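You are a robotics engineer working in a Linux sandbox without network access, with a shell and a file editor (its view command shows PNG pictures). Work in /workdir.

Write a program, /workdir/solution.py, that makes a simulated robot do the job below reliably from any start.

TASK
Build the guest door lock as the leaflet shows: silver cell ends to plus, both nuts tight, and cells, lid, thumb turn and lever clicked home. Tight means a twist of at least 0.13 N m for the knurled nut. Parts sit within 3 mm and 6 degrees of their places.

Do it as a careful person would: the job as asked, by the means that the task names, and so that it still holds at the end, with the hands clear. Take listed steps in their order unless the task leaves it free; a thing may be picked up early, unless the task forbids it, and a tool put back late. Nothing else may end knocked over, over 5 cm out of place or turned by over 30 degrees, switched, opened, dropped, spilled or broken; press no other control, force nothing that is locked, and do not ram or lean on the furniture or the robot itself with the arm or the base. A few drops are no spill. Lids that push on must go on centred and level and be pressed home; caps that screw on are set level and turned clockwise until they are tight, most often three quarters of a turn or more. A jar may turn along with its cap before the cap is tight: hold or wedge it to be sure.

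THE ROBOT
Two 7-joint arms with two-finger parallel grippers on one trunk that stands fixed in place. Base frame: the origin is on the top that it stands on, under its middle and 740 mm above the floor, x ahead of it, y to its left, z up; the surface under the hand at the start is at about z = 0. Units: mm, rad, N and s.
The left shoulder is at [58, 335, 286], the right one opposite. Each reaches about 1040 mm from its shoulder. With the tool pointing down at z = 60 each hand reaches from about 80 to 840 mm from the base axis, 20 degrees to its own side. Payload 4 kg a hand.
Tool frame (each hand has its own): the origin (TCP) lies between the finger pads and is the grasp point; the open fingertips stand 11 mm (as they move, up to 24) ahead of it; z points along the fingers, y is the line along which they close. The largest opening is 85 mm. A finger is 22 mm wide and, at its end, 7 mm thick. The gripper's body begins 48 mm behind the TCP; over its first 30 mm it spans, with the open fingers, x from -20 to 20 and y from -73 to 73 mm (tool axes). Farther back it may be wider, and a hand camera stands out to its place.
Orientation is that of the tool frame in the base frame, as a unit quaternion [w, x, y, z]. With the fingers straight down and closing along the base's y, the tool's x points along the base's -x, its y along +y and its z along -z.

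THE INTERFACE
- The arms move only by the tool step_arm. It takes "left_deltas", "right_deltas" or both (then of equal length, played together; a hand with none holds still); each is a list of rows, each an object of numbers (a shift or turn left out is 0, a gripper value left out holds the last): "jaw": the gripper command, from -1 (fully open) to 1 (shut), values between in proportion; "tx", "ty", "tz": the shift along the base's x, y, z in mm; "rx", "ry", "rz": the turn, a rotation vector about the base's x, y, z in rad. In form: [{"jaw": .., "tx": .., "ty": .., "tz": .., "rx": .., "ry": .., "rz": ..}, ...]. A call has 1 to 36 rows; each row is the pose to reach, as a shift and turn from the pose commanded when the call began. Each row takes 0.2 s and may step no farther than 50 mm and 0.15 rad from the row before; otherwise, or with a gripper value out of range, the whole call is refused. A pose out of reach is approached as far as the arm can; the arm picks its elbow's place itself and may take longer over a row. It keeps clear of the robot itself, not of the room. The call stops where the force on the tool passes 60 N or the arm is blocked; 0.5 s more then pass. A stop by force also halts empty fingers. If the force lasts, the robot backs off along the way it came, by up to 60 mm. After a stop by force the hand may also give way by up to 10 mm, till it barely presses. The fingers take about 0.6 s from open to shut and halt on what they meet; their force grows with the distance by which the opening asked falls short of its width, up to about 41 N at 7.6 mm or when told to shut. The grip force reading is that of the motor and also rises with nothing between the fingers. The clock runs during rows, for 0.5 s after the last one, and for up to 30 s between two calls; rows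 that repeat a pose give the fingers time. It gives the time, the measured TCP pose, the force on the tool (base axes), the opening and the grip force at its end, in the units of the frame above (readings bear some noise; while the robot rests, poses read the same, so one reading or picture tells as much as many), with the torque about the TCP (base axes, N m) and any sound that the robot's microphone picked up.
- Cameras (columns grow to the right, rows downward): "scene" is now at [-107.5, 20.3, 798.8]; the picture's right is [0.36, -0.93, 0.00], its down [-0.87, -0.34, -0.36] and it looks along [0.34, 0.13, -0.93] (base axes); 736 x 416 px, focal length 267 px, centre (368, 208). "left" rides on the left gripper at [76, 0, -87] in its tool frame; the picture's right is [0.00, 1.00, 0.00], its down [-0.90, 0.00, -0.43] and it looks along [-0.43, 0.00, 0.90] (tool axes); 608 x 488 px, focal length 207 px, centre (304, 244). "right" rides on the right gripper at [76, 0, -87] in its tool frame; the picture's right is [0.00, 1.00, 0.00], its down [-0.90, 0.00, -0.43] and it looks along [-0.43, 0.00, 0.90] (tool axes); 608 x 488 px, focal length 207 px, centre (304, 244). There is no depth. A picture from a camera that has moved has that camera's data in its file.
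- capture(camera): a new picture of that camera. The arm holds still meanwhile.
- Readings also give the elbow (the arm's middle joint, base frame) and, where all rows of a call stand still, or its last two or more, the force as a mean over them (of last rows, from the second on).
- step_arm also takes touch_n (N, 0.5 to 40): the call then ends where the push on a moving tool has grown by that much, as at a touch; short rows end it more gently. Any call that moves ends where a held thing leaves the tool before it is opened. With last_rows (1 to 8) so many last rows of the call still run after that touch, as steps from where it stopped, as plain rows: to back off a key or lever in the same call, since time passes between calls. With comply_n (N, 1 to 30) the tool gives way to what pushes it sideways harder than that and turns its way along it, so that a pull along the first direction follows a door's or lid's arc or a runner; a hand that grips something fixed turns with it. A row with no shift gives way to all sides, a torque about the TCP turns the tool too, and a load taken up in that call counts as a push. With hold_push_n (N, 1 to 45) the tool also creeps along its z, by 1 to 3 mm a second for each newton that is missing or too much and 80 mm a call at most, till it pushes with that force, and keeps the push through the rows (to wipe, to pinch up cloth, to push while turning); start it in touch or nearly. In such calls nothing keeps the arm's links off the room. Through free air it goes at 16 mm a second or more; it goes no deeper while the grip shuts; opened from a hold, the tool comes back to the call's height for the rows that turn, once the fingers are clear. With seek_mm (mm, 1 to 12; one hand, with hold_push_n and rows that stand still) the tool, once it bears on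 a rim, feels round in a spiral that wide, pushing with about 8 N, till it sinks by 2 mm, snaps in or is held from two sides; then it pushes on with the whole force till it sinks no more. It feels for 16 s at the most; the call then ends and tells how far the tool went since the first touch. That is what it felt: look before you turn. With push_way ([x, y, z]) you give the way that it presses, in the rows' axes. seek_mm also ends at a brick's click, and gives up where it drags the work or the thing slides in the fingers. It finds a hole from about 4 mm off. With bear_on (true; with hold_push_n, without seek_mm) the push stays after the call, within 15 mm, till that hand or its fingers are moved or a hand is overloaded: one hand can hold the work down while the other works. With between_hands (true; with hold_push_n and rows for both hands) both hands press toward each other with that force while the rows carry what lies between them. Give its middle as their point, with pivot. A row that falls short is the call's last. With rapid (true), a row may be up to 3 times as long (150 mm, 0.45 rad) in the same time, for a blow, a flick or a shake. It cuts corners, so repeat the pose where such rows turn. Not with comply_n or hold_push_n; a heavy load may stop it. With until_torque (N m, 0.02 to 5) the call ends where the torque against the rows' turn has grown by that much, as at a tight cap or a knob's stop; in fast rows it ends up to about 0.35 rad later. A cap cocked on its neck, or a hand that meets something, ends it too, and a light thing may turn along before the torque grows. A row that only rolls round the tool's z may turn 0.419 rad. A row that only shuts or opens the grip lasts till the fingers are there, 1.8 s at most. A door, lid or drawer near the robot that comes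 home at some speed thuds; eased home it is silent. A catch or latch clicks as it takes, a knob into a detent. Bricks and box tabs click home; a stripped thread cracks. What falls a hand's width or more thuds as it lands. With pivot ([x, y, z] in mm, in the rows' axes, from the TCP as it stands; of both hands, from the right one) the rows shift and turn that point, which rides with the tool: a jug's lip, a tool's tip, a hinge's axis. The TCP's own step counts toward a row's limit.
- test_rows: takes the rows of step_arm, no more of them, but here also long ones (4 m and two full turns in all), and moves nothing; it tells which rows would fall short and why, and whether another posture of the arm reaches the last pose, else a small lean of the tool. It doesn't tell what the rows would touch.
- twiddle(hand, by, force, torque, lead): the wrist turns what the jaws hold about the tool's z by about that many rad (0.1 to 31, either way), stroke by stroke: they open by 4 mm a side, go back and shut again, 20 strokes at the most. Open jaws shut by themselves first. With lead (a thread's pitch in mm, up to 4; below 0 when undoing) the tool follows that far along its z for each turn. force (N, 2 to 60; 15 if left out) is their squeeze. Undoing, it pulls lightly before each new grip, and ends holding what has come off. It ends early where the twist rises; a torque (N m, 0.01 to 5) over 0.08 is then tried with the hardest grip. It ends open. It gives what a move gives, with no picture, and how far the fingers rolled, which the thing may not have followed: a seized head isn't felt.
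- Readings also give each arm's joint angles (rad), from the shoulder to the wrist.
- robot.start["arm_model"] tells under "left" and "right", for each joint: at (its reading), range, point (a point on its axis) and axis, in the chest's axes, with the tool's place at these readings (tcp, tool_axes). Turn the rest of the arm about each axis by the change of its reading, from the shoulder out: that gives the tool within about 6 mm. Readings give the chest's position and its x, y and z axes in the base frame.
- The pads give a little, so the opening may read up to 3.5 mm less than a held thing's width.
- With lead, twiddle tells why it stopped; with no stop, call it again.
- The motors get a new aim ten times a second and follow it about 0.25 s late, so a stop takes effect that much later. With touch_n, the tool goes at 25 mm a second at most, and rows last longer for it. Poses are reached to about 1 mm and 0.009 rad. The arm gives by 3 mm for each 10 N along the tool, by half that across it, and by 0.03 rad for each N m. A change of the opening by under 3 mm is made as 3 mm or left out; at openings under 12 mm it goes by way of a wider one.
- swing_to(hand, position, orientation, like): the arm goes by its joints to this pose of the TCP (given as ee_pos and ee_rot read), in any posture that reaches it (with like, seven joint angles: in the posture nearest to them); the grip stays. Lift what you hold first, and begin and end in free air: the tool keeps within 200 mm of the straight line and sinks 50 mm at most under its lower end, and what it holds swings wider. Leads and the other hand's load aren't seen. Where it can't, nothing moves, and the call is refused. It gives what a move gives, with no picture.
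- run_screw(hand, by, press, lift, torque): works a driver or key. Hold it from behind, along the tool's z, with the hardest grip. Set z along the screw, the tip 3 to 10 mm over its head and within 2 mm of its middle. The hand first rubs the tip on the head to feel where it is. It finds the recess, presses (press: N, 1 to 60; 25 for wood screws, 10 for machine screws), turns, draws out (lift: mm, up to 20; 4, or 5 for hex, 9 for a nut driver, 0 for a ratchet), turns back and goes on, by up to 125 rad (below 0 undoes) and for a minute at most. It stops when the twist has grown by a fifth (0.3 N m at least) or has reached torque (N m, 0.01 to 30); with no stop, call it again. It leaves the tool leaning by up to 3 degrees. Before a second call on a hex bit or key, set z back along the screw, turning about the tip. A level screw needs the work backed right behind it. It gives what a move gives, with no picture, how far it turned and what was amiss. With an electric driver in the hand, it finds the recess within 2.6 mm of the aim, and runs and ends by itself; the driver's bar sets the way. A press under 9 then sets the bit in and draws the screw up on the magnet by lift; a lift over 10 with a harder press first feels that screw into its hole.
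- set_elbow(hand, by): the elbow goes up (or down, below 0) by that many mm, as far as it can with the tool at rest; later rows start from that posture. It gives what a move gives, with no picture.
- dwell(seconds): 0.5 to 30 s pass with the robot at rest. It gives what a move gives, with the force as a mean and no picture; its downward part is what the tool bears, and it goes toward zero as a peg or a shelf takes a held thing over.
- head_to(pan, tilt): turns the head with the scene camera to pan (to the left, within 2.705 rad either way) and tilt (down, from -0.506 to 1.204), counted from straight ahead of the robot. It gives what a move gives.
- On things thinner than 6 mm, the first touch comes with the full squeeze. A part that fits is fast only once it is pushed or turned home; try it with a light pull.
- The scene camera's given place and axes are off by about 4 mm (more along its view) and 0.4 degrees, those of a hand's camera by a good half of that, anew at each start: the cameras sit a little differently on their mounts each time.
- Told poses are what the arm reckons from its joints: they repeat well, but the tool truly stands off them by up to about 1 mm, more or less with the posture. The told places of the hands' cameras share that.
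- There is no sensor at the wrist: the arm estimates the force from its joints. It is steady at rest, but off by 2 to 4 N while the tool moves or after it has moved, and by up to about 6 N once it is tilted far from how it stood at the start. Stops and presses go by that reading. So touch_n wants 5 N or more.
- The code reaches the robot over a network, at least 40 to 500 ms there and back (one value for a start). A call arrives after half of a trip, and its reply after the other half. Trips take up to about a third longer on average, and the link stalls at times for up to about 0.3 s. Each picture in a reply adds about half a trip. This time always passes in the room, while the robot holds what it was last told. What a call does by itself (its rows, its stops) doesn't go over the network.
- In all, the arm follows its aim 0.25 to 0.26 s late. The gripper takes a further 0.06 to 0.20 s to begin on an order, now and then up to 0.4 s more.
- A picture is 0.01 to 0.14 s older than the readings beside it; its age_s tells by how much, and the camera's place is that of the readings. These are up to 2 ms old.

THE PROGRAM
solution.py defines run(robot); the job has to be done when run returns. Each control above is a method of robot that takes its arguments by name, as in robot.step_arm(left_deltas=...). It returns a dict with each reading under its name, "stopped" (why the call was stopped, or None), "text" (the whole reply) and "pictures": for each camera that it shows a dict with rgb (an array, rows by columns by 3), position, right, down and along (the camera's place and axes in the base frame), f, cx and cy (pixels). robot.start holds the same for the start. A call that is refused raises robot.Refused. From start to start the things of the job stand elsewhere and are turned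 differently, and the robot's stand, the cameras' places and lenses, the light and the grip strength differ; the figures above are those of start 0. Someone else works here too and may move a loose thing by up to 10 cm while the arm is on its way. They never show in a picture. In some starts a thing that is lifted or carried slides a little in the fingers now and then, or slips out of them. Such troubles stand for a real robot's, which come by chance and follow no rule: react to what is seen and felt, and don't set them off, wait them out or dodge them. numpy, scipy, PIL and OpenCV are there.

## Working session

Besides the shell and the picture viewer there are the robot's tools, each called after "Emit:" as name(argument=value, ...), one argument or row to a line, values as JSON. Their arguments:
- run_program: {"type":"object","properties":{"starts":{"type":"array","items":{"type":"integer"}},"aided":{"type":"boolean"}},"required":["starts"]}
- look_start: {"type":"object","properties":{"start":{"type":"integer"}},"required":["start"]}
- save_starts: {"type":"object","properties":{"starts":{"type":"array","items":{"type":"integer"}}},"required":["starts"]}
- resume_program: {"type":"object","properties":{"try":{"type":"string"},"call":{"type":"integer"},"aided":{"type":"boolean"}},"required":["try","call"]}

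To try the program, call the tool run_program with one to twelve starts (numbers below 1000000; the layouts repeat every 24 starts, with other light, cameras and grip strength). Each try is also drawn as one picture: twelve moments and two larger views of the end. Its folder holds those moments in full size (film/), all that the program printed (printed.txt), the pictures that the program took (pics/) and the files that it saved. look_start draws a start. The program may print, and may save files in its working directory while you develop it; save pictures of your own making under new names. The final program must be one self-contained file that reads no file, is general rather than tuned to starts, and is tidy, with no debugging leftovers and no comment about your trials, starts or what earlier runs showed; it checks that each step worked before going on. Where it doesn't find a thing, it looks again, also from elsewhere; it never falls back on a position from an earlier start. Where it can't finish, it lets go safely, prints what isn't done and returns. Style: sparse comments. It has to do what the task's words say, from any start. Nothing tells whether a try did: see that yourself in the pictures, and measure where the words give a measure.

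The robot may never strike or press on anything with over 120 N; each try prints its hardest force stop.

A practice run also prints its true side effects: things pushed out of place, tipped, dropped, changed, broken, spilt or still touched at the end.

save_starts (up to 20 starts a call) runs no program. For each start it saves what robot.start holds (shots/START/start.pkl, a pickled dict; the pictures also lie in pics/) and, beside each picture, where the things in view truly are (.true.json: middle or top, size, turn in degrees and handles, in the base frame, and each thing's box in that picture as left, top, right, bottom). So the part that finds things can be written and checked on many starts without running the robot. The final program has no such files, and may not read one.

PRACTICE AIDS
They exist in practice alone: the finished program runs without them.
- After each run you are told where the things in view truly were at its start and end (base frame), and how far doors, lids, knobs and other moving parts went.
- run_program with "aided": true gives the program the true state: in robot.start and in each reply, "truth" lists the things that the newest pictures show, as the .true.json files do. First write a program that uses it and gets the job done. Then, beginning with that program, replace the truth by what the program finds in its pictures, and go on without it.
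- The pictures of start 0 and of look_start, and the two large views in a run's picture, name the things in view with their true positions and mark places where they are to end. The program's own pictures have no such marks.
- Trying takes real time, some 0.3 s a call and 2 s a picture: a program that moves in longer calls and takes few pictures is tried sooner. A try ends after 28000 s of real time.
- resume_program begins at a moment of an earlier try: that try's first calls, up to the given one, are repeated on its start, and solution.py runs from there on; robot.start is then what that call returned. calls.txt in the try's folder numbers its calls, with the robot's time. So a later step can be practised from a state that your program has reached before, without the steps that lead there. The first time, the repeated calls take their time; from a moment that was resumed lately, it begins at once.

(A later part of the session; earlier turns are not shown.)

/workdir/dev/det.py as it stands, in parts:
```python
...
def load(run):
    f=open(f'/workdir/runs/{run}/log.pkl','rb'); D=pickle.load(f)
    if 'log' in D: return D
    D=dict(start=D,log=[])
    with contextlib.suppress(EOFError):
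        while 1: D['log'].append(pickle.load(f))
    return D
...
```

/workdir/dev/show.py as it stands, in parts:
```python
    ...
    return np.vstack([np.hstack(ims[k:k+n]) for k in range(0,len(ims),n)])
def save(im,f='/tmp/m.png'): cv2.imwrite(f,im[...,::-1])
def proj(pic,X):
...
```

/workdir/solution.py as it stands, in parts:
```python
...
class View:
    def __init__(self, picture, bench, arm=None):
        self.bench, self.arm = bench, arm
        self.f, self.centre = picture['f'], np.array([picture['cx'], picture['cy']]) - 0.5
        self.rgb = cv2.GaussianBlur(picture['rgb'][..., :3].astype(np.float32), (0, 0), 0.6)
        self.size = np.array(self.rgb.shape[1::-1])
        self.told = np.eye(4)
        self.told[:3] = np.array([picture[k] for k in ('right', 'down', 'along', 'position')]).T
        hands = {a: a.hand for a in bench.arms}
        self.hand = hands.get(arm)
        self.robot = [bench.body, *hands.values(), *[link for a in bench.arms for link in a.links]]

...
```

```bash
cd /workdir; cmp solution.py old/final12.py && echo same; python3 - <<'EOF'
import json,glob,re,cv2,numpy as np
D={300:(295,50),302:(245,-300),304:(295,-50),306:(295,-150),308:(295,-350),310:(295,-250)}
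T=[];E=[]
for s,(dx,dy) in D.items():
    calls=[l.split() for l in open(f'runs/039_start{s}/calls.txt')]
    tw=[int(c[0]) for c in calls if c[-1]=='twiddle']
    u,v=np.meshgrid(np.linspace(15,170,427),np.linspace(40,-40,220))
    P=np.dstack([dx+v,dy-u,np.full(u.shape,79.)])
    C=[]
    for f in glob.glob(f'runs/039_start{s}/pics/*.png'):
        n=int(f.split('/')[-1].split('_')[0])
        if 'scene' in f or not tw[0]-120<n<tw[-1]+22: continue
        j=json.load(open(f[:-3]+'json'))
        R=np.array([j['right'],j['down'],j['along']]); L=(P-j['position'])@R.T
        if L[...,2].min()<20: continue
        px=(np.array([j['cx'],j['cy']])+j['f']*L[...,:2]/L[...,2:]).astype('f4')
        im=cv2.remap(cv2.imread(f),px[...,0],px[...,1],cv2.INTER_CUBIC)
        c=im.astype(int); blue=(c[...,0]-c[...,2])>25
        q=min(blue[y:y+20,x:x+60].mean() for y in (70,129) for x in (101,235))
        if q>0.3 and j['position'][2]>150: C.append((q/L[...,2].mean()**0.5*(im.max(2)[53:166,64:368]>0).mean()**4,n,im))
    C.sort(key=lambda c:-c[0])
    im=C[0][2].copy() if C else np.zeros((220,427,3),'u1'); cv2.putText(im,str(s),(5,20),0,0.7,(0,255,255),2)
    T.append(np.vstack([im,cv2.resize(cv2.imread(f'runs/039_start{s}/film.png')[620:980,0:640],(427,240))]))
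cv2.imwrite('/tmp/m.png',np.vstack([np.hstack(T[i:i+3]) for i in range(0,6,3)]))
EOF
cat runs/03[89]_start3*/printed.txt | grep -v 'is built' | sort | uniq -c; grep -n '#' solution.py | grep -v -- '-----' | cut -c1-170; grep -n -i 'open(\|pickle\|truth\|import os' solution.py
```

```text
same
      1 board: the fingers missed it
      2 cassette: it slipped out
      1 cell: the fingers missed it
      1 holder: it slipped out
      1 lever: it slipped out
      2 lever: the fingers met something
      1 lid: it does not sit right
      2 lid: it slipped out
      1 nut: it does not go in
      1 nut: it is not at its seat
      1 nut: it slipped out
      1 tailpiece: it does not go in
      2 thumb turn: it slipped out
      1 thumb turn: the arm falls short
84:# A box, or with an axis a cylinder. Its edges count in a fit with the weight "trust".
265:# Each thing's origin lies under its middle. The door's x runs towards the cells, its y towards its label.
337:# Which of its own directions a thing can have up as it lies. The first is how it is laid out.
347:PRINTED = {'lid': 26, 'holder': 2.4}  # the heights of faces with print on them
348:# Things that stand in or on another, and where.
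502:# A freedom in a fit: the mover's pose may twist in the frame, by about sigma along and about each axis.
593:# A small network that tells the stuffs apart, in light and in shade. A row is one unit: eleven
594:# weights for the cues and a bias, in hundredths, then its votes for the stuffs, in tenths.
663:        # Where two stuffs meet, their colours blend into a thin line that looks like steel.
688:        if thing.kind == 'nut':  # Its flanks mirror what it lies on.
1122:# A way to hold a part: the tool's pose in the part's frame.
1124:# A grip at one place, for one arm. The part's pose there is the like-looking one that the grip is meant for.
1305:            # Short of a straight way on, a place that both arms reach is best.
1359:        self.clutter = np.zeros(CELLS)  # how deep a place lies within things that are not of the kit
1360:        self.fixtures = np.zeros(CELLS, bool)  # where the large ones of these stand
1361:        self.faint = None  # the kind that is known by its outline, since its colours mislead
1867:# Where a part goes in the door's frame; how far over that it is clear of the lock, and how far when it has gone in.
1884:# How parts sit on their seats before they are clicked or screwed home.
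1954:        if support < (0.17 if part.kind == 'thumb turn' else 0.25):  # Its edges are faint against the cover.
2064:                fast, dropped = False, True  # What slips out over its seat may well fall into it.
2134:        arm.set_jaws(30)  # Let go, the nut settles onto the start of the thread.
```

View /tmp/m.png

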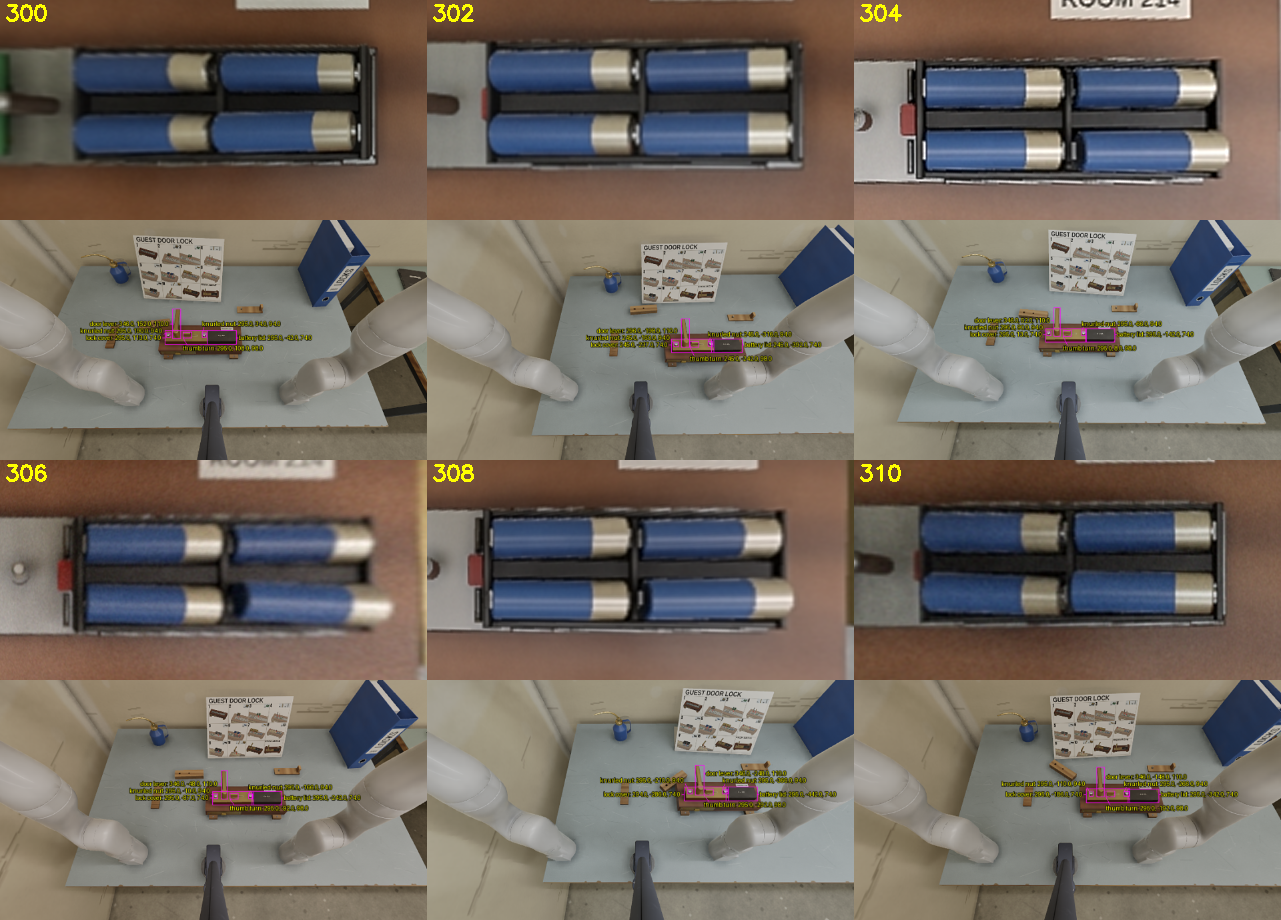

